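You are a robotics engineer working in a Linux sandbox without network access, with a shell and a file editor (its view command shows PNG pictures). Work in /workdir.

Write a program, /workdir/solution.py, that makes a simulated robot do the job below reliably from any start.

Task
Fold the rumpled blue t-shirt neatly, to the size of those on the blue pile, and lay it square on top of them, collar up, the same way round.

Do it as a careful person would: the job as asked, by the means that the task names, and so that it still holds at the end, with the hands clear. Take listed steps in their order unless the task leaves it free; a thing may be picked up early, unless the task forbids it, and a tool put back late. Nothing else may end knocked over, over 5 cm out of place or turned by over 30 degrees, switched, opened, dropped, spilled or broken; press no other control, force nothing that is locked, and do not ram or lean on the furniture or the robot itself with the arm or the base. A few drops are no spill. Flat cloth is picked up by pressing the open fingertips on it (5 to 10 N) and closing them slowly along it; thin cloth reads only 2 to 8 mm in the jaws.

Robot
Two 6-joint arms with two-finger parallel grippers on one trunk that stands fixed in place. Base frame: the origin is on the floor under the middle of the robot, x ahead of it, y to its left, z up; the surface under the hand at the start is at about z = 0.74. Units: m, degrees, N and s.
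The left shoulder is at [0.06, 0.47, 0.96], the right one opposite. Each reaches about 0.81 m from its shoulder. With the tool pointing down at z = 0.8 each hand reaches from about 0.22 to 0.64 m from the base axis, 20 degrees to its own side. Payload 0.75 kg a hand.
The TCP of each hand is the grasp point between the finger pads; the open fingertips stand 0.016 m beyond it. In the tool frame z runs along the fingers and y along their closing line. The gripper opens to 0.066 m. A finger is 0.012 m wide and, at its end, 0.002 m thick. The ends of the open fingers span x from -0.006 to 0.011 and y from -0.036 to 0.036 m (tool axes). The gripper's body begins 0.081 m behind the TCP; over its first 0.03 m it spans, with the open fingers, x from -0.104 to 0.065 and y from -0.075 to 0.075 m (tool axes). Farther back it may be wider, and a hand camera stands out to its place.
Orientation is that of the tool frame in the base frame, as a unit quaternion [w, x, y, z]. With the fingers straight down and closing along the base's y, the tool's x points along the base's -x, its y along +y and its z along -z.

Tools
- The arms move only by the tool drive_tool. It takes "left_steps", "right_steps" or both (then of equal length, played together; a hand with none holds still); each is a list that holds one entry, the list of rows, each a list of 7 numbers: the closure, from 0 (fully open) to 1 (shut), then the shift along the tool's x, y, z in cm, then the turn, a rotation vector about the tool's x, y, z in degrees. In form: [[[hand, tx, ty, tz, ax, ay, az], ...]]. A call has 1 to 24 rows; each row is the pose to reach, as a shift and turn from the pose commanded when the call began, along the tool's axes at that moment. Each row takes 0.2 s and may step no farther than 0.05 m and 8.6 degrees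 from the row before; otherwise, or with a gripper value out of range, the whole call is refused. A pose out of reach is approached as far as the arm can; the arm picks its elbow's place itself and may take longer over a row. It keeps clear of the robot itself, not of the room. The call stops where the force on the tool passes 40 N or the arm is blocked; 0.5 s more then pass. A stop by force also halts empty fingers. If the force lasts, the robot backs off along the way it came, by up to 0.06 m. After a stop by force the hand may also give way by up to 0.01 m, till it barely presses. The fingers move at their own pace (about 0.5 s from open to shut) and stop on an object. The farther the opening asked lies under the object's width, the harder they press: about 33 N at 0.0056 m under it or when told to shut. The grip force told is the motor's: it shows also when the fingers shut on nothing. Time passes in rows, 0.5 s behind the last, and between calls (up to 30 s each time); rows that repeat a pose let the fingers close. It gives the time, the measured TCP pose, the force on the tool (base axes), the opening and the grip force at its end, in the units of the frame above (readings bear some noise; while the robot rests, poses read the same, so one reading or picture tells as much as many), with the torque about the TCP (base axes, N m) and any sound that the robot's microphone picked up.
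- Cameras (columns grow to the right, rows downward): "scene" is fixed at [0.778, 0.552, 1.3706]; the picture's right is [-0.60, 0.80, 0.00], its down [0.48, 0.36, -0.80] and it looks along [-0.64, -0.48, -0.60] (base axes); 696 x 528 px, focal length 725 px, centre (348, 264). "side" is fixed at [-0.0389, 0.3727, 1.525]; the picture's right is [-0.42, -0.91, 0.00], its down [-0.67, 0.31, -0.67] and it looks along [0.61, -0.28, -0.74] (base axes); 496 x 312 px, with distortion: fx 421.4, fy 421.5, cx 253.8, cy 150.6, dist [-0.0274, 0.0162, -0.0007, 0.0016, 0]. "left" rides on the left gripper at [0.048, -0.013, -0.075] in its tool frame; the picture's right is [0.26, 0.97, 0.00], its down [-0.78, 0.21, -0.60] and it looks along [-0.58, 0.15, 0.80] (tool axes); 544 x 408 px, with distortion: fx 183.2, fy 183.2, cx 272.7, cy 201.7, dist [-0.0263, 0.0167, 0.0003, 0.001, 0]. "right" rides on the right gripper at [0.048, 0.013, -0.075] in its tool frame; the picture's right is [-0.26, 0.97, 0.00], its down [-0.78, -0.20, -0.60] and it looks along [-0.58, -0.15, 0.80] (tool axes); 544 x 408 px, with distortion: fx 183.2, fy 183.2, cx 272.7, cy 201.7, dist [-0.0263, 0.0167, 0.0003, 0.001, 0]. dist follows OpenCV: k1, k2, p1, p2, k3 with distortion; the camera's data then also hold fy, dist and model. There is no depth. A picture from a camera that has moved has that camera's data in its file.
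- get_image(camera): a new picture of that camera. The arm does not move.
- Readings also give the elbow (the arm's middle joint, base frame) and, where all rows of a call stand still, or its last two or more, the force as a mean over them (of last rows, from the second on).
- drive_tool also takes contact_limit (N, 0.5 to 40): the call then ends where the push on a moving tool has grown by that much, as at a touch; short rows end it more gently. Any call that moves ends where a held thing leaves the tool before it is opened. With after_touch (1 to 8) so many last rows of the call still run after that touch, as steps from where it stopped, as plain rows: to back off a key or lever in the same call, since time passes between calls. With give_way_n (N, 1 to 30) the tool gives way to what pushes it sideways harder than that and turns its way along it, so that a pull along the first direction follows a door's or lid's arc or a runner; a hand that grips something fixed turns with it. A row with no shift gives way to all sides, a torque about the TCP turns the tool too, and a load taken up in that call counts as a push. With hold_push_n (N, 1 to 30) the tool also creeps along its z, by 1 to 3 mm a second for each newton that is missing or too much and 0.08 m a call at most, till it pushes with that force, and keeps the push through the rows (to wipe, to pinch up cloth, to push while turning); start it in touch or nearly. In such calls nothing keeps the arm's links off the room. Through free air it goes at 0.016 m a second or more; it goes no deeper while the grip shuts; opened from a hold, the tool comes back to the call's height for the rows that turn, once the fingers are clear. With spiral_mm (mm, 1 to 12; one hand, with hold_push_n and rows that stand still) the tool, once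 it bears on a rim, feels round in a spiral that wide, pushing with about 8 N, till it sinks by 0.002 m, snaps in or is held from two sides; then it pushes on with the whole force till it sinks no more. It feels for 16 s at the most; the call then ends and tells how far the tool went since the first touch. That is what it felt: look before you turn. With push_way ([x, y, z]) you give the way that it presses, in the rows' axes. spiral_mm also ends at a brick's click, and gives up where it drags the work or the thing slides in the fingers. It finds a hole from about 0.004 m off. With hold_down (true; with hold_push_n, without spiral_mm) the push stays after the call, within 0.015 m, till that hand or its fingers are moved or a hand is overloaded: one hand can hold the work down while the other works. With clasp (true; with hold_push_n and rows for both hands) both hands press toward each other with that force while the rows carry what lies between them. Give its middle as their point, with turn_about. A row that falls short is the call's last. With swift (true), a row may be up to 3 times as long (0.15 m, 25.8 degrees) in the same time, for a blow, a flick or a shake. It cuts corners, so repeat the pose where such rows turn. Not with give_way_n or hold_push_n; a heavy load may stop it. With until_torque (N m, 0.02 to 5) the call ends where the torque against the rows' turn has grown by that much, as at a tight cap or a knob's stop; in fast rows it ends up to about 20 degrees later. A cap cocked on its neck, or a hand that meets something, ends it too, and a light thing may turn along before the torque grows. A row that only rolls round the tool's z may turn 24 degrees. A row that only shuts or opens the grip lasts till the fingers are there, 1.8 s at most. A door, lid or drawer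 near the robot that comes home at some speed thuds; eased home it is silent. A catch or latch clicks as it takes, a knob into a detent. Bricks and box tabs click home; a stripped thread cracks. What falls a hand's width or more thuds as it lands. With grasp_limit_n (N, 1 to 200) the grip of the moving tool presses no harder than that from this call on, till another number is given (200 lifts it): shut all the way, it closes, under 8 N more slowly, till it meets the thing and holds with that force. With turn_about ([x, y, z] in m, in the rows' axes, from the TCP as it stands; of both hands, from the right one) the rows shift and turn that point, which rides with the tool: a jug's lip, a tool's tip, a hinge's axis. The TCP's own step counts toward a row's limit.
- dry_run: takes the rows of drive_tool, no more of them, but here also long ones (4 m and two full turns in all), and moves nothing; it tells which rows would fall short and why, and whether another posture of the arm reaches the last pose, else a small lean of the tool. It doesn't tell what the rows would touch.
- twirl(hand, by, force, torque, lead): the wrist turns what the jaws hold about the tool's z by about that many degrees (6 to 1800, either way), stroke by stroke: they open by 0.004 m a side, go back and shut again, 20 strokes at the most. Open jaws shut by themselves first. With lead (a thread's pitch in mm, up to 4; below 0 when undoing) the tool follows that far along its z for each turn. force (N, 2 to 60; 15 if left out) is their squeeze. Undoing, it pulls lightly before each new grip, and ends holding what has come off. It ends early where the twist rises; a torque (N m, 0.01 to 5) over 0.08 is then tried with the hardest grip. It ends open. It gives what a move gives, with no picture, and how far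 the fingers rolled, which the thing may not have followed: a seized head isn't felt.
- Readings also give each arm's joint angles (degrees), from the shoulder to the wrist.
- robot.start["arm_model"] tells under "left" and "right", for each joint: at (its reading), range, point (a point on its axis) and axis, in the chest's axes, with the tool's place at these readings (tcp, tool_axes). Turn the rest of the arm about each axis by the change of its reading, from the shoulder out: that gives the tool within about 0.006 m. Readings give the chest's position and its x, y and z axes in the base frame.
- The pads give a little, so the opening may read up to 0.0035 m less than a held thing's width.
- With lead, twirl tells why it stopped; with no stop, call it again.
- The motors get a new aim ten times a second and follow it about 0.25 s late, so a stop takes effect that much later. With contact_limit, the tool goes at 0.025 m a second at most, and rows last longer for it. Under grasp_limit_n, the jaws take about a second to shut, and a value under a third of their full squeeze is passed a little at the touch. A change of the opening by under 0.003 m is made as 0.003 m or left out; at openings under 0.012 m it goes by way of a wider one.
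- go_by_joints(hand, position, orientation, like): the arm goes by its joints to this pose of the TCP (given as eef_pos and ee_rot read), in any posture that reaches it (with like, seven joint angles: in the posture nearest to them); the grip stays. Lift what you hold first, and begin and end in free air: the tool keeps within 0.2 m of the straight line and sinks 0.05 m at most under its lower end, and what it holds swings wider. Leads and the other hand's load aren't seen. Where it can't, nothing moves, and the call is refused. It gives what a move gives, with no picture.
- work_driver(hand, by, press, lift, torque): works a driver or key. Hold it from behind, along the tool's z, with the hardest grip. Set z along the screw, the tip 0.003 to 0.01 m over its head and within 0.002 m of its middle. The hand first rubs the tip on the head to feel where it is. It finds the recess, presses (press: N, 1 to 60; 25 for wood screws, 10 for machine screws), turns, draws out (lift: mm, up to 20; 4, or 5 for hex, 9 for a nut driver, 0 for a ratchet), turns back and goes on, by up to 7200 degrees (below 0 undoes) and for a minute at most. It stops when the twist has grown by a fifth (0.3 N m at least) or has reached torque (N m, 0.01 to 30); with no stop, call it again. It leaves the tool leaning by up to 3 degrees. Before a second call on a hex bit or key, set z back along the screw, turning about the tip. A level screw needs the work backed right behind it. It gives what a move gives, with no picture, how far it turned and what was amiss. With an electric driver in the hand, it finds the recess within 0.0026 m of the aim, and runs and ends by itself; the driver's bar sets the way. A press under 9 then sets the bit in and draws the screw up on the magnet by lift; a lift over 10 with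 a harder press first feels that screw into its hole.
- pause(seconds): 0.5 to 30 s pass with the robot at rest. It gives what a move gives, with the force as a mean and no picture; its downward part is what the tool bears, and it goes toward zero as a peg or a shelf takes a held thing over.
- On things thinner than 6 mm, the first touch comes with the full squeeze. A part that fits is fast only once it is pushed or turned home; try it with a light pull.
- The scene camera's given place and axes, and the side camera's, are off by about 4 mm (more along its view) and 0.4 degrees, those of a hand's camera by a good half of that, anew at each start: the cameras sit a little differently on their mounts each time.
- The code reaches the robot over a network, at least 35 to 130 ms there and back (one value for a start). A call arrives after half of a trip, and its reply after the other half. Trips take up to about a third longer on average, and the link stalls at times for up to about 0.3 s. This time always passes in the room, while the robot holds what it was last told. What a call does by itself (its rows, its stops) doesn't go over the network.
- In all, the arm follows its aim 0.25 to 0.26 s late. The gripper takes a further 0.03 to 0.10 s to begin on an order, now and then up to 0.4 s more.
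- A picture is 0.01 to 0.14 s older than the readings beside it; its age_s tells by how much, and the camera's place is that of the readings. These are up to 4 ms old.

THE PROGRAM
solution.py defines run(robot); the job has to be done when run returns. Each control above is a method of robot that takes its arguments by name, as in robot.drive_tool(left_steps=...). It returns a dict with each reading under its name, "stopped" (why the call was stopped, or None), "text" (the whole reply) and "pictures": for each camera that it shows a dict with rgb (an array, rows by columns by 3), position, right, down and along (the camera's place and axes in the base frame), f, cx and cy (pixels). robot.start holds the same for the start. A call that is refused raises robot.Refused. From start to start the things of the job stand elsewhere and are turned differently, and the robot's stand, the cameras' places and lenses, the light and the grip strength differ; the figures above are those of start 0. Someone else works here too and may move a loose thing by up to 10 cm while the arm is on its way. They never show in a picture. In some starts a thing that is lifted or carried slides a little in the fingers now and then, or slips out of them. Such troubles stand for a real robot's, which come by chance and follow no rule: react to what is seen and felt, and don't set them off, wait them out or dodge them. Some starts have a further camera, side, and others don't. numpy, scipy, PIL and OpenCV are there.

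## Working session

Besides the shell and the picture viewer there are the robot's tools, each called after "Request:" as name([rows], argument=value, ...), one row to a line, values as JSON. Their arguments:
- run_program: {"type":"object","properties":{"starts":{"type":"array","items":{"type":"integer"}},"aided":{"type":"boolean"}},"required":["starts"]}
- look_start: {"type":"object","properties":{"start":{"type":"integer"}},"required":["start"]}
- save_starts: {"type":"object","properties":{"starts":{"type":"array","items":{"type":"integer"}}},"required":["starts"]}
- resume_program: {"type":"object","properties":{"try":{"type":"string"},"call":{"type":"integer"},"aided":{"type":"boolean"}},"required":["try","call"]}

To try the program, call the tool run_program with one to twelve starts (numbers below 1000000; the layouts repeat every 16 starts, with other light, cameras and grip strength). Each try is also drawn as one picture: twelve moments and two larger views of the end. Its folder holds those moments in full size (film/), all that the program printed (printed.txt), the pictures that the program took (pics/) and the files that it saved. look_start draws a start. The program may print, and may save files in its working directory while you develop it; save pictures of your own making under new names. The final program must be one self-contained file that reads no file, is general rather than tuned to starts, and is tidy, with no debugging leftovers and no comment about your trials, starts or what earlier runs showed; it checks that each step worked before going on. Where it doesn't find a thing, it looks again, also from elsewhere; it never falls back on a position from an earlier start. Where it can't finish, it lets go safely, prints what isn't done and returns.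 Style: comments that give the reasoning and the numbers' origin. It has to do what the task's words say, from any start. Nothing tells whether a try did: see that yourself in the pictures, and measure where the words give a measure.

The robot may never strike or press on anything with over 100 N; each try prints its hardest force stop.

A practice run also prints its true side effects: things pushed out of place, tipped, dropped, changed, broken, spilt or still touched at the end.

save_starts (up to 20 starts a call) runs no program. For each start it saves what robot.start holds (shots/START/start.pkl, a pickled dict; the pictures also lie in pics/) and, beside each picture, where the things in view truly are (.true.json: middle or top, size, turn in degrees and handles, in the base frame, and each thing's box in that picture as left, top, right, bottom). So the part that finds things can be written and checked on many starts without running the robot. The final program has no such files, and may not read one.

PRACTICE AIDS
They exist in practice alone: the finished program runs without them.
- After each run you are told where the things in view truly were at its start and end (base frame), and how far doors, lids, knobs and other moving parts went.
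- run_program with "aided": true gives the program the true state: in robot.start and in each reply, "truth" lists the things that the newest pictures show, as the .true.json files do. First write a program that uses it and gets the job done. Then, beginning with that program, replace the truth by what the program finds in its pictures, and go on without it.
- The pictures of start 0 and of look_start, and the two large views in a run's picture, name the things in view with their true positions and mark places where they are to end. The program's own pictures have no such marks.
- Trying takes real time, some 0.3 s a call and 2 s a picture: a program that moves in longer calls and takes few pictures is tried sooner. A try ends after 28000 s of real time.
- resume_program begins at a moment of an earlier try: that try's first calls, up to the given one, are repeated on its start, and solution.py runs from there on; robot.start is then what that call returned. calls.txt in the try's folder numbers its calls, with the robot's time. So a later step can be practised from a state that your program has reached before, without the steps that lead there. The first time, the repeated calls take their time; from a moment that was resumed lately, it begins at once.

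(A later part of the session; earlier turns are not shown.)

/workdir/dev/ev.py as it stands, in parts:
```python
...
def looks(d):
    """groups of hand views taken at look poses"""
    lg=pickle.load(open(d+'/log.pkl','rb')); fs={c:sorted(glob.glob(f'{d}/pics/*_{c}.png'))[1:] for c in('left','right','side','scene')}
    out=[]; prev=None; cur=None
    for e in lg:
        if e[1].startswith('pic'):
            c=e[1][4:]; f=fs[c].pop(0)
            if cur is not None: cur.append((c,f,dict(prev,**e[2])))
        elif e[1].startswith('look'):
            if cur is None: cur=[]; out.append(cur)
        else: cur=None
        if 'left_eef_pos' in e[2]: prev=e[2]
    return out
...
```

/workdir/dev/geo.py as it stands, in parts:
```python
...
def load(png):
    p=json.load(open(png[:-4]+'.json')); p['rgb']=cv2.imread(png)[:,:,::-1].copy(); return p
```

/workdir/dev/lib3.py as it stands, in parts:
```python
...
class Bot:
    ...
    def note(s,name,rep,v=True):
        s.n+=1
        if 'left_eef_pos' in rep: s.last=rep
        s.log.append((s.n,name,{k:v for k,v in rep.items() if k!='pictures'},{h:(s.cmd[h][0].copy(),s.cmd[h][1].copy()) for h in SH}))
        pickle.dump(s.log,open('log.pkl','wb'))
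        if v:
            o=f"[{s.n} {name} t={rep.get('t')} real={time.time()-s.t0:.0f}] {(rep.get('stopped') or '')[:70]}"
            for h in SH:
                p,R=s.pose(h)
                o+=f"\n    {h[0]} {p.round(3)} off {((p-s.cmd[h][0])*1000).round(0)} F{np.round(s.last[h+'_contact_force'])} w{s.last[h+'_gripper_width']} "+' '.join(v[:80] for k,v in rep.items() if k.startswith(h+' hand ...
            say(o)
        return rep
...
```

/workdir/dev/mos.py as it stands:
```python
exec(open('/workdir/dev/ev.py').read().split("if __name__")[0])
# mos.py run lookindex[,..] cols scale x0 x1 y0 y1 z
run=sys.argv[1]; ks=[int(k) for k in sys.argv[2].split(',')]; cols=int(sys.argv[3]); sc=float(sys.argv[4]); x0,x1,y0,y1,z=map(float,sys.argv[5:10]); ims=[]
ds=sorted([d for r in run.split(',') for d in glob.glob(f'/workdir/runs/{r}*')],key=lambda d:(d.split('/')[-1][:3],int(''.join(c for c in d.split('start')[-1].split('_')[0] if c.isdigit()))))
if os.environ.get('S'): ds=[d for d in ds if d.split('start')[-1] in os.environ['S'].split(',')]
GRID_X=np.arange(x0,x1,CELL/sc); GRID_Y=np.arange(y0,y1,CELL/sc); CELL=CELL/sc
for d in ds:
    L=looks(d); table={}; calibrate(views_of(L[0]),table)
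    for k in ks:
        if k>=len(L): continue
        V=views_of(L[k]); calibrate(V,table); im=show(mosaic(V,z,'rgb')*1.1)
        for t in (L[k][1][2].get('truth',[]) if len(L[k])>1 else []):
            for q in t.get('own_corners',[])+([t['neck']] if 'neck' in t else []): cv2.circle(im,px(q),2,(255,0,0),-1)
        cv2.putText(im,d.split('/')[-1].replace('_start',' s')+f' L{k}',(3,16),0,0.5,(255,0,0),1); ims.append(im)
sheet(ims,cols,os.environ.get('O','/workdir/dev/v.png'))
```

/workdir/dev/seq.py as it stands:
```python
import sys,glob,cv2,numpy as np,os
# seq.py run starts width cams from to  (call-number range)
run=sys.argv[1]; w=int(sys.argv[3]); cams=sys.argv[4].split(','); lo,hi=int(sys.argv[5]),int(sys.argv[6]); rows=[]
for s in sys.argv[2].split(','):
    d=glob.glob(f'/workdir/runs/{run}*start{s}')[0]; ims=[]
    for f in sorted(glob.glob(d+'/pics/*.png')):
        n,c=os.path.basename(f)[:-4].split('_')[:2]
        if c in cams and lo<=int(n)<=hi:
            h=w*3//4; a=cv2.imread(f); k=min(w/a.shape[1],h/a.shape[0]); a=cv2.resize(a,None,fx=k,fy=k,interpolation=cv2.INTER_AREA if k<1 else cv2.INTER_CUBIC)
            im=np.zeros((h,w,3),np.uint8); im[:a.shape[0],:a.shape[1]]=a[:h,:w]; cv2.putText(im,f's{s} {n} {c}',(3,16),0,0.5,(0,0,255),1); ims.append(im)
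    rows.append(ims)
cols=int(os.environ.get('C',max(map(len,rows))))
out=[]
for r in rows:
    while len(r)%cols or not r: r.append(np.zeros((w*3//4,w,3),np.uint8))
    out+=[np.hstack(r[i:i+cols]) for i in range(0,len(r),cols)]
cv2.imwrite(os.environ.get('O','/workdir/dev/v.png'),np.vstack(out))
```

Request:
run_program(starts=[0,2,3,4,5,6,7,8,9,11,14,15], aided=true)

```text
start 0: the program ran to its end; ended at 218 s after 118 calls; force stops 1, the hardest at 40 N; side effects: none; picture: runs/009_start0/film.png
truly, at the start (base frame, m): blue t-shirt middle [0.421, 0.17, 0.758], its own corners (two of the hem, then the upper outer ends) [[0.475, 0.498, 0.742], [0.5, 0.479, 0.742], [0.412, -0.069, 0.741], [0.47, -0.061, 0.761]], the middle of its top edge [0.34, 0.13, 0.741], 31% lying open; folded blue t-shirt middle [0.462, -0.291, 0.769], turned -89.0 degrees; folded blue t-shirt middle [0.48, -0.298, 0.749], turned -91.0 degrees
truly, at the end (base frame, m): blue t-shirt middle [0.434, -0.369, 0.783], its own corners (two of the hem, then the upper outer ends) [[0.324, -0.481, 0.789], [0.673, -0.391, 0.741], [0.495, -0.349, 0.78], [0.264, -0.426, 0.764]], the middle of its top edge [0.314, -0.366, 0.781], 31% lying open; folded blue t-shirt middle [0.457, -0.296, 0.769], turned -86.0 degrees

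start 2: the program ran to its end; ended at 127 s after 70 calls; force stops 0; side effects: ws pile was pushed out of place; picture: runs/009_start2/film.png
truly, at the start (base frame, m): blue t-shirt middle [0.435, 0.129, 0.758], its own corners (two of the hem, then the upper outer ends) [[0.487, 0.457, 0.742], [0.513, 0.439, 0.742], [0.427, -0.11, 0.741], [0.485, -0.102, 0.761]], the middle of its top edge [0.354, 0.089, 0.741], 31% lying open; folded blue t-shirt middle [0.462, -0.291, 0.769], turned -89.0 degrees; folded blue t-shirt middle [0.48, -0.298, 0.749], turned -91.0 degrees
truly, at the end (base frame, m): blue t-shirt middle [0.346, 0.173, 0.725], its own corners (two of the hem, then the upper outer ends) [[0.375, 0.348, 0.754], [0.416, 0.006, 0.782], [0.408, 0.067, 0.752], [0.224, 0.158, 0.494]], the middle of its top edge [0.326, 0.002, 0.742], 28% lying open

start 3: the program ran to its end; ended at 180 s after 101 calls; force stops 0; side effects: none; picture: runs/009_start3/film.png
truly, at the start (base frame, m): blue t-shirt middle [0.518, 0.148, 0.758], its own corners (two of the hem, then the upper outer ends) [[0.508, 0.48, 0.742], [0.536, 0.467, 0.742], [0.555, -0.088, 0.741], [0.61, -0.07, 0.761]], the middle of its top edge [0.446, 0.094, 0.741], 31% lying open; folded blue t-shirt middle [0.462, -0.291, 0.769], turned -89.0 degrees
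truly, at the end (base frame, m): blue t-shirt middle [0.394, -0.31, 0.794], its own corners (two of the hem, then the upper outer ends) [[0.65, -0.248, 0.781], [0.64, -0.373, 0.791], [0.346, -0.163, 0.785], [0.244, -0.41, 0.754]], the middle of its top edge [0.298, -0.356, 0.777], 29% lying open

start 4: the program ran to its end; ended at 255 s after 139 calls; force stops 0; side effects: ws pile was pushed out of place; picture: runs/009_start4/film.png
truly, at the start (base frame, m): blue t-shirt middle [0.484, 0.123, 0.758], its own corners (two of the hem, then the upper outer ends) [[0.448, 0.454, 0.742], [0.477, 0.442, 0.742], [0.54, -0.109, 0.741], [0.593, -0.087, 0.761]], the middle of its top edge [0.417, 0.063, 0.741], 31% lying open; folded blue t-shirt middle [0.462, -0.341, 0.769], turned -89.0 degrees; folded blue t-shirt middle [0.48, -0.348, 0.749], turned -91.0 degrees
truly, at the end (base frame, m): blue t-shirt middle [0.434, -0.289, 0.784], its own corners (two of the hem, then the upper outer ends) [[0.333, -0.384, 0.774], [0.292, -0.155, 0.742], [0.568, -0.317, 0.784], [0.551, -0.423, 0.757]], the middle of its top edge [0.685, -0.288, 0.752], 34% lying open

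start 5: the program ran to its end; ended at 246 s after 129 calls; force stops 0; side effects: none; picture: runs/009_start5/film.png
truly, at the start (base frame, m): blue t-shirt middle [0.469, 0.175, 0.758], its own corners (two of the hem, then the upper outer ends) [[0.458, 0.507, 0.742], [0.487, 0.494, 0.742], [0.507, -0.061, 0.741], [0.562, -0.042, 0.761]], the middle of its top edge [0.397, 0.121, 0.741], 31% lying open; folded blue t-shirt middle [0.462, -0.341, 0.769], turned -89.0 degrees; folded blue t-shirt middle [0.48, -0.348, 0.749], turned -91.0 degrees
truly, at the end (base frame, m): blue t-shirt middle [0.433, -0.36, 0.781], its own corners (two of the hem, then the upper outer ends) [[0.29, -0.426, 0.742], [0.247, -0.245, 0.743], [0.566, -0.369, 0.784], [0.556, -0.481, 0.78]], the middle of its top edge [0.69, -0.373, 0.778], 35% lying open

start 6: the program ran to its end; ended at 217 s after 116 calls; force stops 0; side effects: none; picture: runs/009_start6/film.png
truly, at the start (base frame, m): blue t-shirt middle [0.425, 0.115, 0.758], its own corners (two of the hem, then the upper outer ends) [[0.472, 0.444, 0.742], [0.498, 0.426, 0.742], [0.421, -0.124, 0.741], [0.478, -0.115, 0.761]], the middle of its top edge [0.345, 0.074, 0.741], 31% lying open; folded blue t-shirt middle [0.462, -0.341, 0.769], turned -89.0 degrees; folded blue t-shirt middle [0.48, -0.348, 0.749], turned -91.0 degrees
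truly, at the end (base frame, m): blue t-shirt middle [0.402, -0.361, 0.777], its own corners (two of the hem, then the upper outer ends) [[0.275, -0.446, 0.744], [0.261, -0.227, 0.682], [0.516, -0.368, 0.785], [0.545, -0.475, 0.78]], the middle of its top edge [0.657, -0.359, 0.781], 34% lying open

start 7: the program ran to its end; ended at 214 s after 122 calls; force stops 0; side effects: ws pile was pushed out of place; picture: runs/009_start7/film.png
truly, at the start (base frame, m): blue t-shirt middle [0.508, 0.148, 0.758], its own corners (two of the hem, then the upper outer ends) [[0.533, 0.48, 0.742], [0.559, 0.463, 0.742], [0.52, -0.09, 0.741], [0.577, -0.078, 0.761]], the middle of its top edge [0.431, 0.101, 0.741], 31% lying open; folded blue t-shirt middle [0.462, -0.291, 0.769], turned -89.0 degrees; folded blue t-shirt middle [0.48, -0.298, 0.749], turned -91.0 degrees
truly, at the end (base frame, m): blue t-shirt middle [0.398, -0.34, 0.78], its own corners (two of the hem, then the upper outer ends) [[0.228, -0.35, 0.74], [0.246, -0.13, 0.743], [0.525, -0.382, 0.784], [0.466, -0.518, 0.746]], the middle of its top edge [0.65, -0.398, 0.781], 34% lying open

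start 8: the program ran to its end; ended at 234 s after 127 calls; force stops 0; side effects: none; picture: runs/009_start8/film.png
truly, at the start (base frame, m): blue t-shirt middle [0.431, 0.142, 0.758], its own corners (two of the hem, then the upper outer ends) [[0.456, 0.474, 0.742], [0.483, 0.457, 0.742], [0.443, -0.096, 0.741], [0.5, -0.084, 0.761]], the middle of its top edge [0.354, 0.096, 0.741], 31% lying open; folded blue t-shirt middle [0.462, -0.341, 0.769], turned -89.0 degrees; folded blue t-shirt middle [0.48, -0.348, 0.749], turned -91.0 degrees
truly, at the end (base frame, m): blue t-shirt middle [0.374, -0.371, 0.777], its own corners (two of the hem, then the upper outer ends) [[0.294, -0.5, 0.76], [0.21, -0.303, 0.584], [0.522, -0.392, 0.784], [0.485, -0.462, 0.781]], the middle of its top edge [0.621, -0.31, 0.781], 31% lying open

start 9: the program ran to its end; ended at 231 s after 125 calls; force stops 0; side effects: none; picture: runs/009_start9/film.png
truly, at the start (base frame, m): blue t-shirt middle [0.49, 0.09, 0.758], its own corners (two of the hem, then the upper outer ends) [[0.564, 0.414, 0.742], [0.588, 0.394, 0.742], [0.467, -0.148, 0.741], [0.524, -0.144, 0.761]], the middle of its top edge [0.407, 0.055, 0.741], 31% lying open; folded blue t-shirt middle [0.462, -0.341, 0.769], turned -89.0 degrees
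truly, at the end (base frame, m): blue t-shirt middle [0.418, -0.366, 0.78], its own corners (two of the hem, then the upper outer ends) [[0.231, -0.387, 0.733], [0.243, -0.216, 0.749], [0.542, -0.366, 0.784], [0.582, -0.499, 0.754]], the middle of its top edge [0.681, -0.379, 0.769], 34% lying open

start 11: the program ran to its end; ended at 214 s after 114 calls; force stops 0; side effects: none; picture: runs/009_start11/film.png
truly, at the start (base frame, m): blue t-shirt middle [0.498, 0.093, 0.758], its own corners (two of the hem, then the upper outer ends) [[0.537, 0.423, 0.742], [0.563, 0.406, 0.742], [0.5, -0.146, 0.741], [0.557, -0.136, 0.761]], the middle of its top edge [0.419, 0.05, 0.741], 31% lying open; folded blue t-shirt middle [0.462, -0.341, 0.769], turned -89.0 degrees
truly, at the end (base frame, m): blue t-shirt middle [0.379, -0.369, 0.78], its own corners (two of the hem, then the upper outer ends) [[0.22, -0.44, 0.724], [0.232, -0.257, 0.704], [0.521, -0.362, 0.785], [0.461, -0.457, 0.78]], the middle of its top edge [0.627, -0.307, 0.784], 31% lying open

start 14: the program ran to its end; ended at 227 s after 122 calls; force stops 0; side effects: ws pile was pushed out of place; picture: runs/009_start14/film.png
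truly, at the start (base frame, m): blue t-shirt middle [0.515, 0.119, 0.758], its own corners (two of the hem, then the upper outer ends) [[0.574, 0.446, 0.742], [0.599, 0.427, 0.742], [0.502, -0.119, 0.741], [0.56, -0.113, 0.761]], the middle of its top edge [0.434, 0.081, 0.741], 31% lying open; folded blue t-shirt middle [0.512, -0.341, 0.769], turned -89.0 degrees; folded blue t-shirt middle [0.53, -0.348, 0.749], turned -91.0 degrees
truly, at the end (base frame, m): blue t-shirt middle [0.508, -0.348, 0.783], its own corners (two of the hem, then the upper outer ends) [[0.39, -0.457, 0.767], [0.293, -0.24, 0.747], [0.613, -0.329, 0.786], [0.664, -0.476, 0.779]], the middle of its top edge [0.768, -0.337, 0.778], 36% lying open

start 15: the program ran to its end; ended at 206 s after 108 calls; force stops 0; side effects: none; picture: runs/009_start15/film.png
truly, at the start (base frame, m): blue t-shirt middle [0.491, 0.186, 0.758], its own corners (two of the hem, then the upper outer ends) [[0.477, 0.518, 0.742], [0.505, 0.505, 0.742], [0.531, -0.049, 0.741], [0.586, -0.031, 0.761]], the middle of its top edge [0.42, 0.131, 0.741], 31% lying open; folded blue t-shirt middle [0.462, -0.291, 0.769], turned -89.0 degrees; folded blue t-shirt middle [0.48, -0.298, 0.749], turned -91.0 degrees
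truly, at the end (base frame, m): blue t-shirt middle [0.422, -0.353, 0.789], its own corners (two of the hem, then the upper outer ends) [[0.25, -0.471, 0.782], [0.618, -0.393, 0.789], [0.52, -0.353, 0.78], [0.259, -0.39, 0.767]], the middle of its top edge [0.305, -0.342, 0.781], 28% lying open; folded blue t-shirt middle [0.446, -0.293, 0.769], turned -87.0 degrees
```

```bash
cd /workdir; python dev/mos.py 009 1 4 1.15 0.15 0.7 -0.15 0.7 0.745; O=dev/v2.png python dev/mos.py 009 2 4 1.15 0.15 0.7 -0.15 0.7 0.745
```

```text
(no output)
```

View /workdir/dev/v.png

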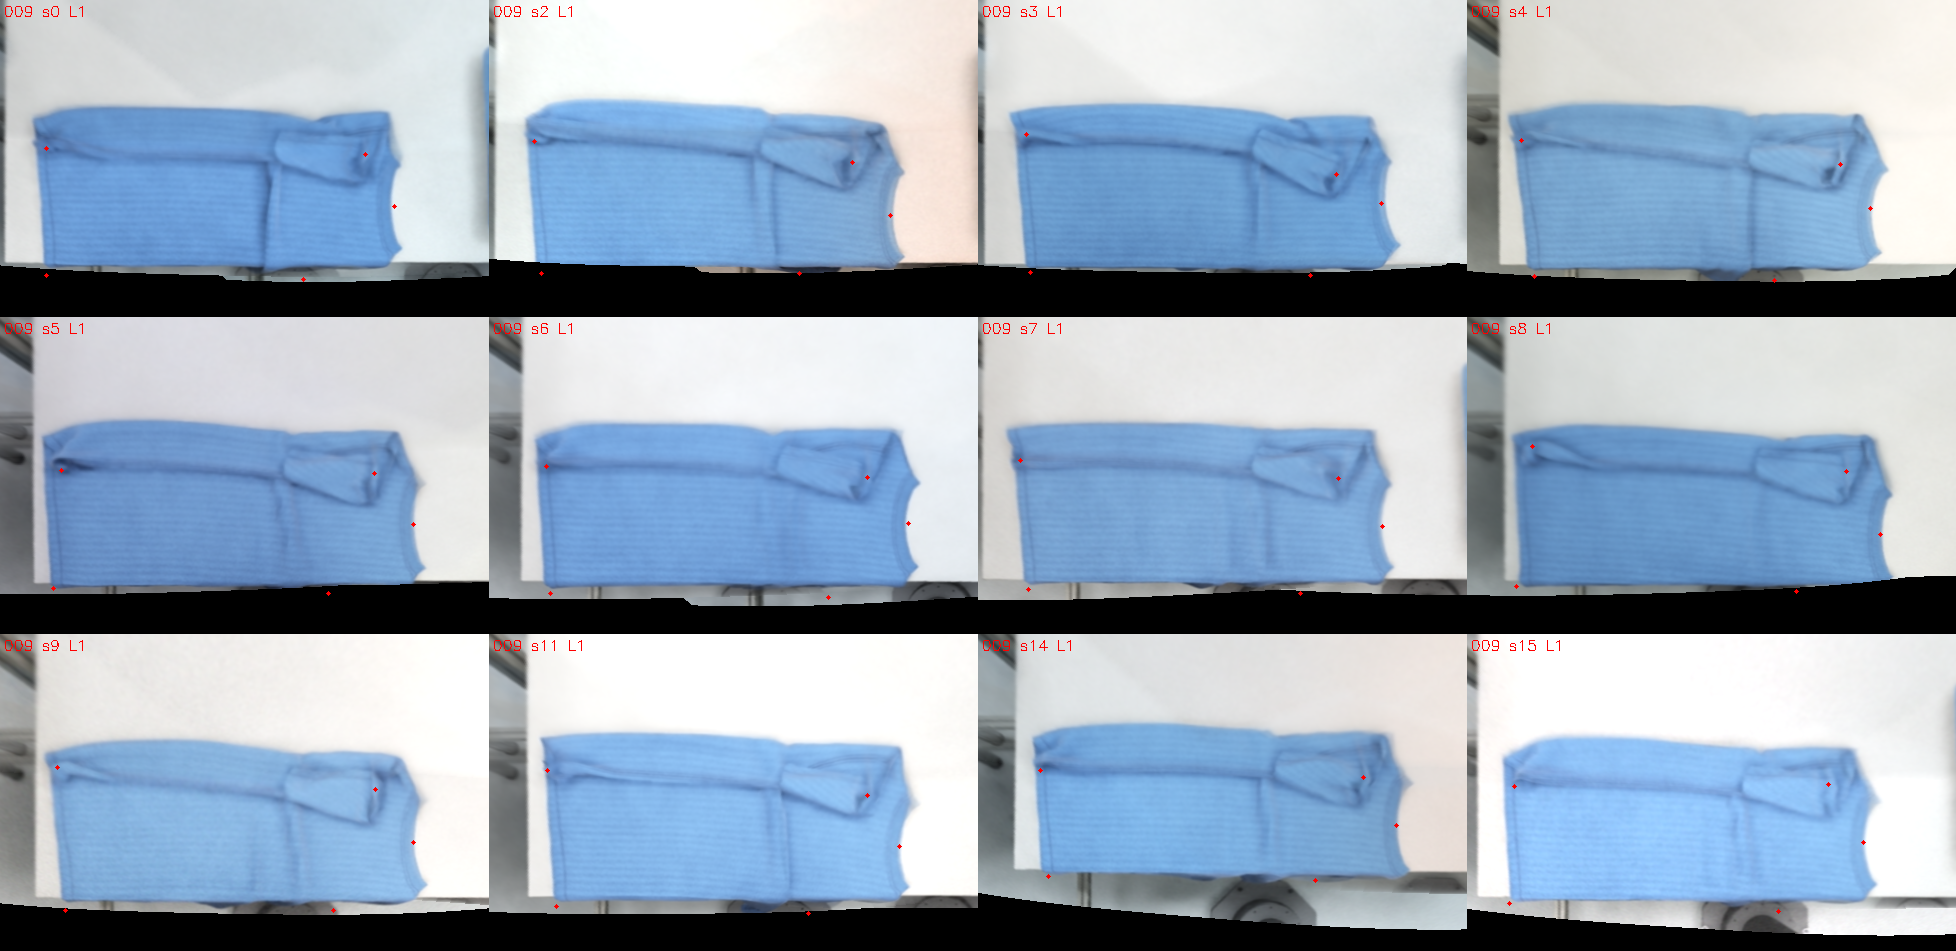

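View /workdir/dev/v2.png

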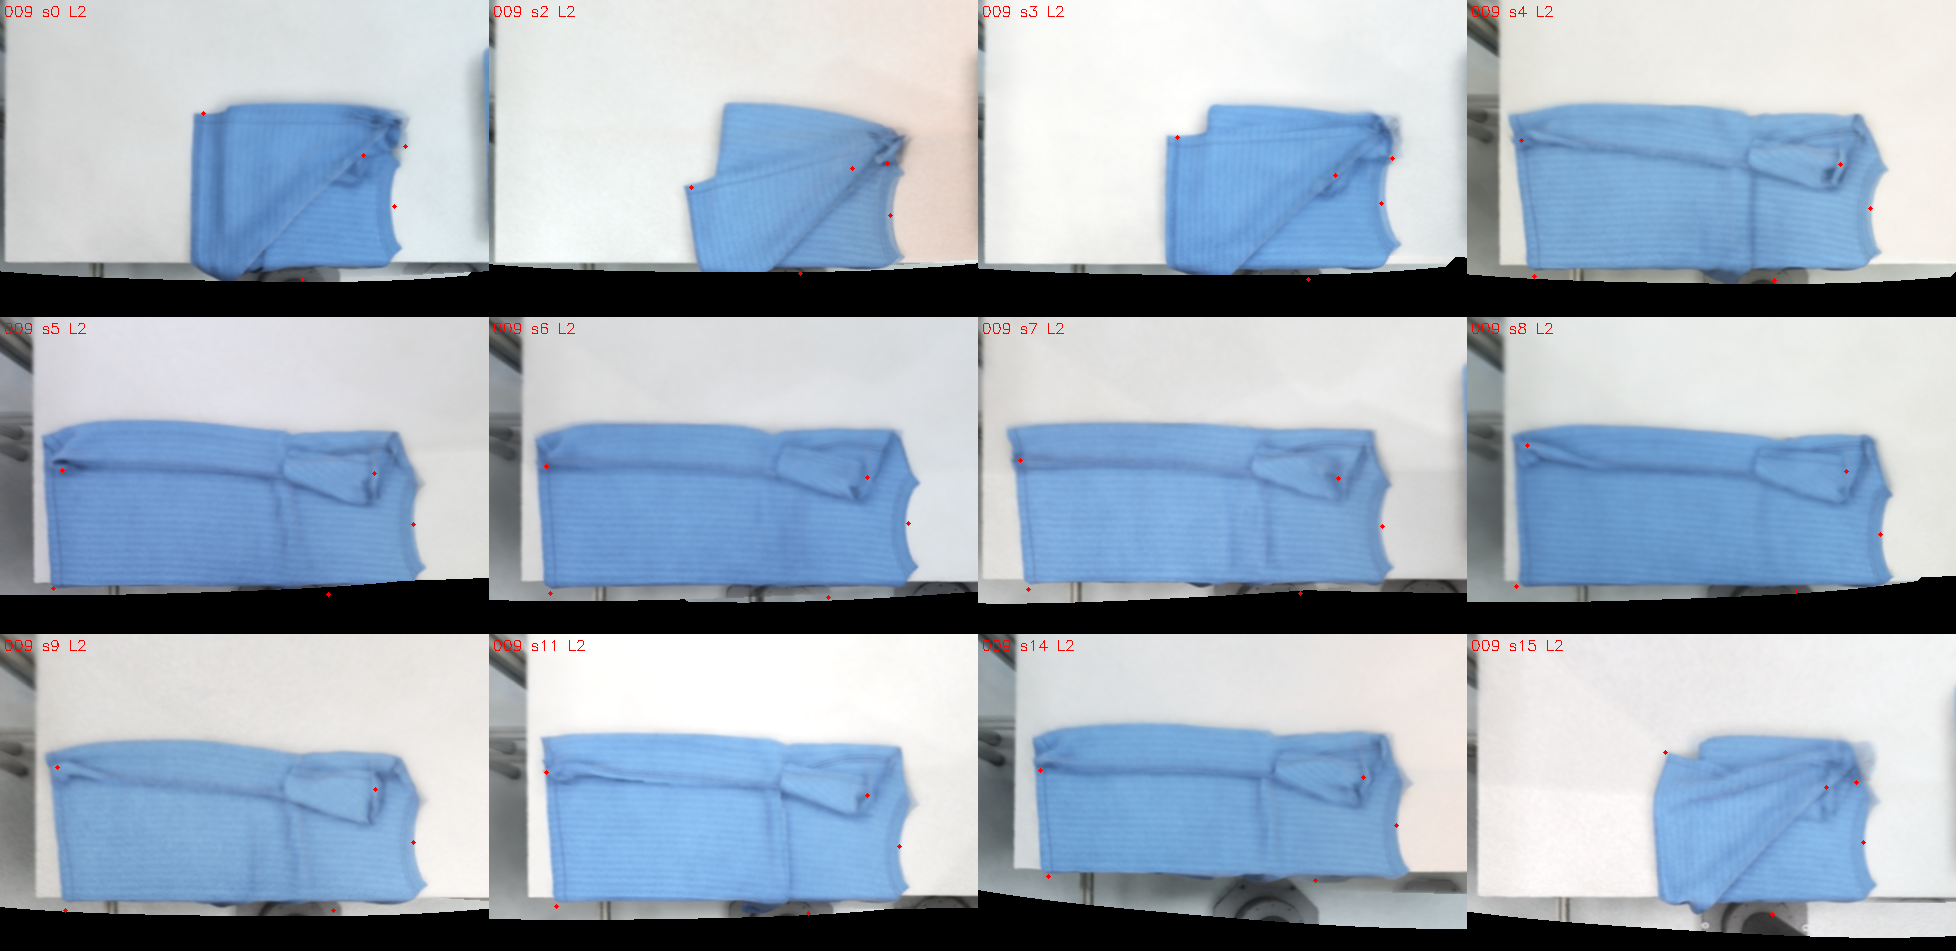

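```bash
cd /workdir; for s in 4 7 0; do echo == $s; sed -n '/^edge/,$p' runs/009_start$s/dbg.txt | grep -v "^    r" | sed 's/np.float64//g' | cut -c1-160 | head -12; done; for s in 0 3 15; do sed -n '/^half/,/release/p' runs/009_start$s/dbg.txt | sed 's/np.float64//g' | cut -c1-160 | head -50 | grep -A2 -E "half|pinch|shut"; grep -n "pic" runs/009_start$s/dbg.txt | cut -c1-40 | tr '\n' ' '; done
```

```text
== 4
edge -2.7119834674449463 [0.49564092 0.0029749 ] [0.52498836 0.62253213] [-0.03670724  0.63867491] [-0.01173524  0.016423  ]
   pinch {'left': ([0.488, 0.616, 0.74], 0)}
[32 over t=59.1 real=971] 
    l [0.493 0.606 0.779] off [  5. -10.  -1.] F[1. 0. 4.] w0.0499 
[33 down t=60.1 real=976] 
    l [0.498 0.609 0.761] off [ 15. -18.  15.] F[ -8. -13.  28.] w0.0488 
   pic 34 ('left',) [[0.22, 0.583, 0.636], [0.456, 0.604, 0.768], [0.414, 0.05, 0.763], [0.212, 0.164, 0.512]] [0.337, -0.002, 0.742] 0.51 0.783 {}
[35 shut t=62.5 real=988] 
    l [0.493 0.61  0.762] off [ 10. -17.  15.] F[ 7. -5. 10.] w0.0 
[36 move t=66.6 real=995] 
    l [0.497 0.301 1.041] off [ 1. -3. 11.] F[-15.   5.  -7.] w0.0 
   pic 37 ('scene',) [[0.22, 0.583, 0.636], [0.456, 0.604, 0.768], [0.414, 0.05, 0.763], [0.212, 0.164, 0.512]] [0.337, -0.002, 0.742] 0.51 0.783 {}
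== 7
edge -1.4688007143858268 [0.50173062 0.00949409] [0.51809067 0.64753614] [-0.02438153  0.65260339] [-0.01530759  0.01235163]
   pinch {'left': ([0.494, 0.64, 0.74], 0)}
[22 over t=36.5 real=594] 
    l [0.498 0.639 0.776] off [ 4. -1. -4.] F[-2. -2.  3.] w0.0499 
[23 down t=37.5 real=600] 
    l [0.502 0.643 0.76 ] off [13.  1. 11.] F[-0. -4. 22.] w0.0499 
   pic 24 ('left',) [[0.227, 0.612, 0.624], [0.45, 0.625, 0.763], [0.42, 0.072, 0.764], [0.22, 0.139, 0.496]] [0.336, -0.004, 0.742] 0.53 0.781 {}
[25 shut t=39.9 real=624] 
    l [0.499 0.642 0.761] off [10.  0. 11.] F[ 3. -1.  8.] w0.0 
[26 move t=44.2 real=634] 
    l [0.502 0.324 1.078] off [2. 4. 9.] F[-16.   6. -11.] w0.0 
   pic 27 ('scene',) [[0.227, 0.612, 0.624], [0.45, 0.625, 0.763], [0.42, 0.072, 0.764], [0.22, 0.139, 0.496]] [0.336, -0.004, 0.742] 0.53 0.781 {}
== 0
edge -1.5801724728000168 [0.5002191  0.02144223] [0.51726201 0.63924794] [-0.03150407  0.64526872] [-0.01184258  0.02522798]
   pinch {'left': ([0.486, 0.632, 0.74], 0)}
[32 over t=59.9 real=886] 
    l [0.491 0.628 0.778] off [ 5. -4. -2.] F[ 3. -0.  3.] w0.0501 
[33 down t=60.9 real=891] 
    l [0.486 0.633 0.745] off [ 6. -4. -2.] F[ 1. -0.  5.] w0.0501 
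   pic 34 ('left',) [[0.222, 0.619, 0.638], [0.441, 0.62, 0.773], [0.431, 0.064, 0.759], [0.214, 0.171, 0.507]] [0.342, 0.013, 0.742] 0.51 0.783 {}
[35 shut t=63.3 real=919] 
    l [0.488 0.631 0.744] off [ 7. -5. -4.] F[ 2. -1. 11.] w0.0035 
[36 move t=67.5 real=965] 
    l [0.496 0.321 1.037] off [-1. -1.  8.] F[-12.   4.  -5.] w0.0034 
   pic 37 ('scene',) [[0.457, 0.475, 0.747], [0.436, 0.347, 1.013], [0.432, 0.069, 0.758], [0.216, 0.173, 0.506]] [0.342, 0.014, 0.742] 0.37 1.047 {}
half -0.0 0.010000000000000595 0.36200000000000093 {'right': ((-0.014000000000000005), (0.03544223183308837)), 'left': ((-0.026000000000000016), (0.346000000000
   pinch {'right': ([0.504, 0.035, 0.74], 47), 'left': ([0.492, 0.346, 0.74], 0)}
[74 over t=136.5 real=1153] 
    l [0.493 0.347 0.785] off [1. 1. 5.] F[ 2. -1.  3.] w0.055 
--
[78 shut t=140.2 real=1199] 
    l [0.494 0.347 0.742] off [2. 2. 1.] F[ 0. -1. 10.] w0.0029 
    r [0.509 0.04  0.758] off [5. 4. 3.] F[-14. -10.  10.] w0.0021 
5:   pic 3 ('left', 'right') [[0.475, 0. 9:   pic 6 ('left', 'right') [[0.475, 0. 18:   pic 10 ('left', 'right') [[0.475,  32:   pic 15 ('left',) [[0.477, 0.506, 0 46:   pic 20 ('left',) [[0.475, 0.511, 0 66:   pic 28 ('left', 'right') [[0.222,  70:   pic 31 ('left', 'right') [[0.222,  79:   pic 34 ('left',) [[0.222, 0.619, 0 86:   pic 37 ('scene',) [[0.457, 0.475,  96:   pic 42 ('left', 'right') [[0.503,  100:   pic 45 ('left', 'right') [[0.503, 115:   pic 50 ('right',) [[0.503, 0.346, 119:   pic 52 ('right',) [[0.503, 0.346, 134:   pic 57 ('right',) [[0.503, 0.346, 138:   pic 59 ('right',) [[0.503, 0.346, 153:   pic 64 ('right',) [[0.503, 0.346, 157:   pic 66 ('right',) [[0.503, 0.346, 172:   pic 71 ('right',) [[0.503, 0.346, 176:   pic 73 ('right',) [[0.503, 0.346, 186:   pic 77 ('right', 'left')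 [[0.503, 193:   pic 80 ('scene',) [[0.325, 0.351, 197:   pic 83 ('scene', 'side') [[0.228, 201:   pic 86 ('scene', 'side') [[0.509, 205:   pic 89 ('left', 'right') [[0.229, 212:   pic 92 ('right',) [[0.219, -0.12, 216:   pic 94 ('right',) [[0.219, -0.12, 217:   pic 96 ('side', 'scene') [[0.219, 232:   pic 101 ('right',) [[0.273, -0.33 236:   pic 103 ('right',) [[0.273, -0.33 251:   pic 108 ('right',) [[0.266, -0.51 255:   pic 110 ('right',) [[0.266, -0.51 270:   pic 115 ('right',) [[0.324, -0.48 274:   pic 117 ('right',) [[0.324, -0.48 half -2.9866369904751684 0.013025761484756333 0.3251230066595062 {'right': ((-0.008416824367512225), (0.05270944044734618)), 'left': ((-0.007253189674874087), (
   pinch {'right': ([0.494, 0.027, 0.74], 31), 'left': ([0.509, 0.283, 0.74], 0)}
[57 over t=105.1 real=873] 
    l [0.508 0.283 0.782] off [-1. -0.  2.] F[ 2. -2.  2.] w0.0548 
--
[61 shut t=109.5 real=940] 
    l [0.51  0.282 0.746] off [-0. -1.  2.] F[-3.  1. 11.] w0.0019 
    r [0.493 0.036 0.751] off [ 1. 15.  3.] F[-12.  -9.  10.] w0.0033 
5:   pic 3 ('left', 'right') [[0.508, 0. 9:   pic 6 ('left', 'right') [[0.508, 0. 18:   pic 10 ('left', 'right') [[0.508,  38:   pic 18 ('left', 'right') [[0.226,  42:   pic 21 ('left', 'right') [[0.226,  51:   pic 24 ('left',) [[0.226, 0.608, 0 58:   pic 27 ('scene',) [[0.418, 0.484,  68:   pic 32 ('left', 'right') [[0.461,  72:   pic 35 ('left', 'right') [[0.461,  87:   pic 40 ('right',) [[0.461, 0.352,  91:   pic 42 ('right',) [[0.461, 0.352,  106:   pic 47 ('right',) [[0.461, 0.352, 110:   pic 49 ('right',) [[0.461, 0.352, 125:   pic 54 ('right',) [[0.461, 0.352, 129:   pic 56 ('right',) [[0.461, 0.352, 139:   pic 60 ('right', 'left') [[0.461, 146:   pic 63 ('scene',) [[0.299, -0.03, 150:   pic 66 ('scene', 'side') [[0.327, 154:   pic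 69 ('scene', 'side') [[0.517, 158:   pic 72 ('left', 'right') [[0.516, 165:   pic 75 ('right',) [[0.516, -0.39, 169:   pic 77 ('right',) [[0.516, -0.39, 170:   pic 79 ('side', 'scene') [[0.516, 185:   pic 84 ('right',) [[0.659, -0.267 189:   pic 86 ('right',) [[0.659, -0.267 204:   pic 91 ('right',) [[0.663, -0.251 208:   pic 93 ('right',) [[0.663, -0.251 223:   pic 98 ('right',) [[0.65, -0.248, 227:   pic 100 ('right',) [[0.65, -0.248 half 0.8184554616886156 0.018883787466928485 0.34307927941049565 {'right': ((-0.023170696904990837), (0.027948448770746787)), 'left': ((-0.0430543823467182), (0
   pinch {'right': ([0.496, 0.035, 0.74], 44), 'left': ([0.472, 0.334, 0.74], 0)}
[57 over t=108.7 real=909] 
    l [0.47  0.332 0.781] off [-2. -2.  1.] F[ 2. -2.  4.] w0.0549 
--
[61 shut t=114.0 real=991] 
    l [0.471 0.336 0.741] off [-4.  0. -4.] F[-5.  1. 10.] w0.0035 
    r [0.499 0.044 0.753] off [ 1. 13.  2.] F[-10.  -9.  10.] w0.0032 
5:   pic 3 ('left', 'right') [[0.477, 0. 9:   pic 6 ('left', 'right') [[0.477, 0. 18:   pic 10 ('left', 'right') [[0.477,  38:   pic 18 ('left', 'right') [[0.232,  42:   pic 21 ('left', 'right') [[0.232,  51:   pic 24 ('left',) [[0.232, 0.625, 0 58:   pic 27 ('scene',) [[0.441, 0.486,  68:   pic 32 ('left', 'right') [[0.495,  72:   pic 35 ('left', 'right') [[0.495,  87:   pic 40 ('right',) [[0.495, 0.354,  91:   pic 42 ('right',) [[0.495, 0.354,  106:   pic 47 ('right',) [[0.495, 0.354, 110:   pic 49 ('right',) [[0.495, 0.354, 125:   pic 54 ('right',) [[0.495, 0.354, 129:   pic 56 ('right',) [[0.495, 0.354, 139:   pic 60 ('right', 'left') [[0.492, 146:   pic 63 ('scene',) [[0.3, 0.366, 1 150:   pic 66 ('scene', 'side') [[0.24,  154:   pic 69 ('scene', 'side') [[0.514, 158:   pic 72 ('left', 'right') [[0.233, 165:   pic 75 ('right',) [[0.201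, -0.082 169:   pic 77 ('right',) [[0.201, -0.082 170:   pic 79 ('side', 'scene') [[0.201, 185:   pic 84 ('right',) [[0.246, -0.266 189:   pic 86 ('right',) [[0.246, -0.266 204:   pic 91 ('right',) [[0.211, -0.444 208:   pic 93 ('right',) [[0.211, -0.444 223:   pic 98 ('right',) [[0.192, -0.442 227:   pic 100 ('right',) [[0.192, -0.44 242:   pic 105 ('right',) [[0.25, -0.471 246:   pic 107 ('right',) [[0.25, -0.471 
```

```bash
cd /workdir; C=5 python dev/seq.py 009 0,3,15,4 380 scene,side 25 200
```

```text
(no output)
```

View /workdir/dev/v.png

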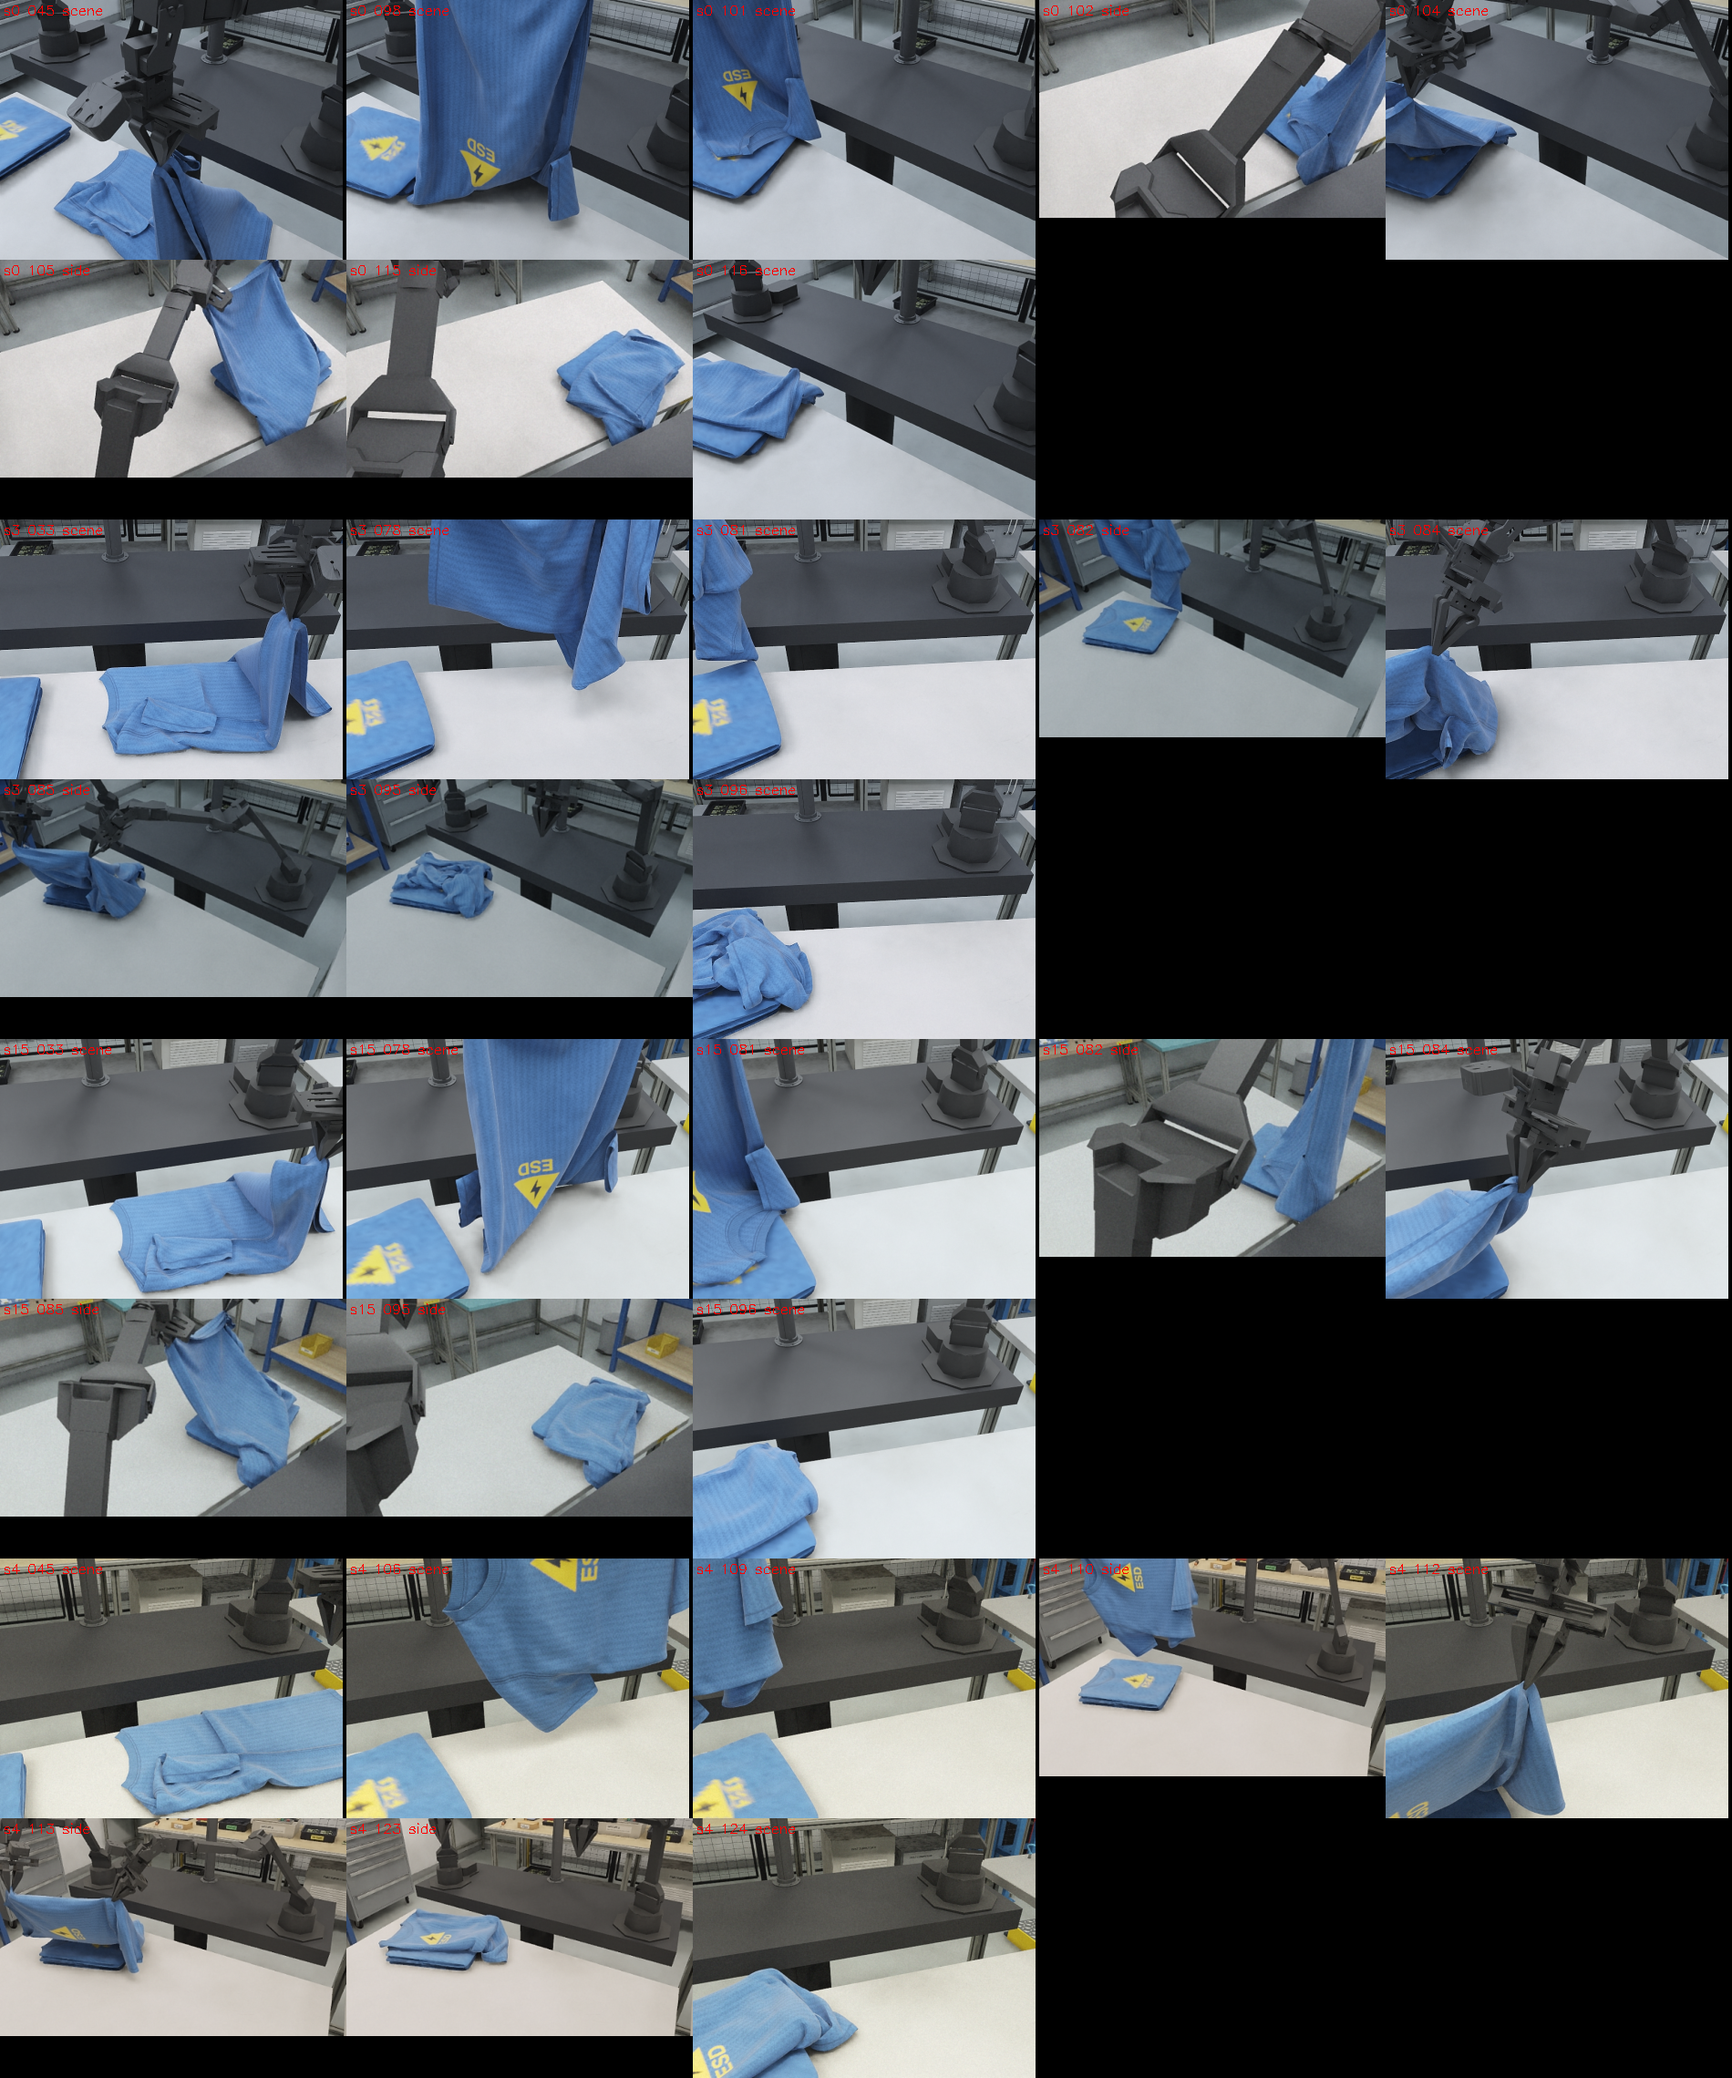

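```bash
cd /workdir; ls runs/009_start7/pics | head -24 | tr '\n' ' '; python - <<'E'
import cv2,glob,numpy as np,pickle
ims=[]
for s in (7,4,5,0,3,15):
    d=f'/workdir/runs/009_start{s}'
    lg=pickle.load(open(d+'/log.pkl','rb')); fs=sorted(glob.glob(d+'/pics/*_left.png'))[1:]
    k=0; looks=0; prev=None
    for e in lg:
        if e[1]=='pic left':
            f=fs[k]; k+=1
            if prev[1].startswith('down') and prev[2]['left_eef_pos'][1]>0.58:
                im=cv2.imread(f); im=cv2.resize(im[:im.shape[0]*3//4, im.shape[1]//6:im.shape[1]*5//6],(640,540),interpolation=cv2.INTER_CUBIC); cv2.putText(im,f's{s} z{prev[2]["left_eef_pos"][2]-0.016:.3f}',(5,20),0,0.7,(0,0,255),2); ims.append(im); break
        elif 'left_eef_pos' in e[2]: prev=e
cv2.imwrite('/workdir/dev/v.png',np.vstack([np.hstack(ims[:3]),np.hstack(ims[3:])]))
E
```

```text
000_left.json 000_left.png 000_right.json 000_right.png 000_scene.json 000_scene.png 000_side.json 000_side.png 002_left.json 002_left.png 003_right.json 003_right.png 005_left.json 005_left.png 006_right.json 006_right.png 010_left.json 010_left.png 011_right.json 011_right.png 021_left.json 021_left.png 022_right.json 022_right.png 
```

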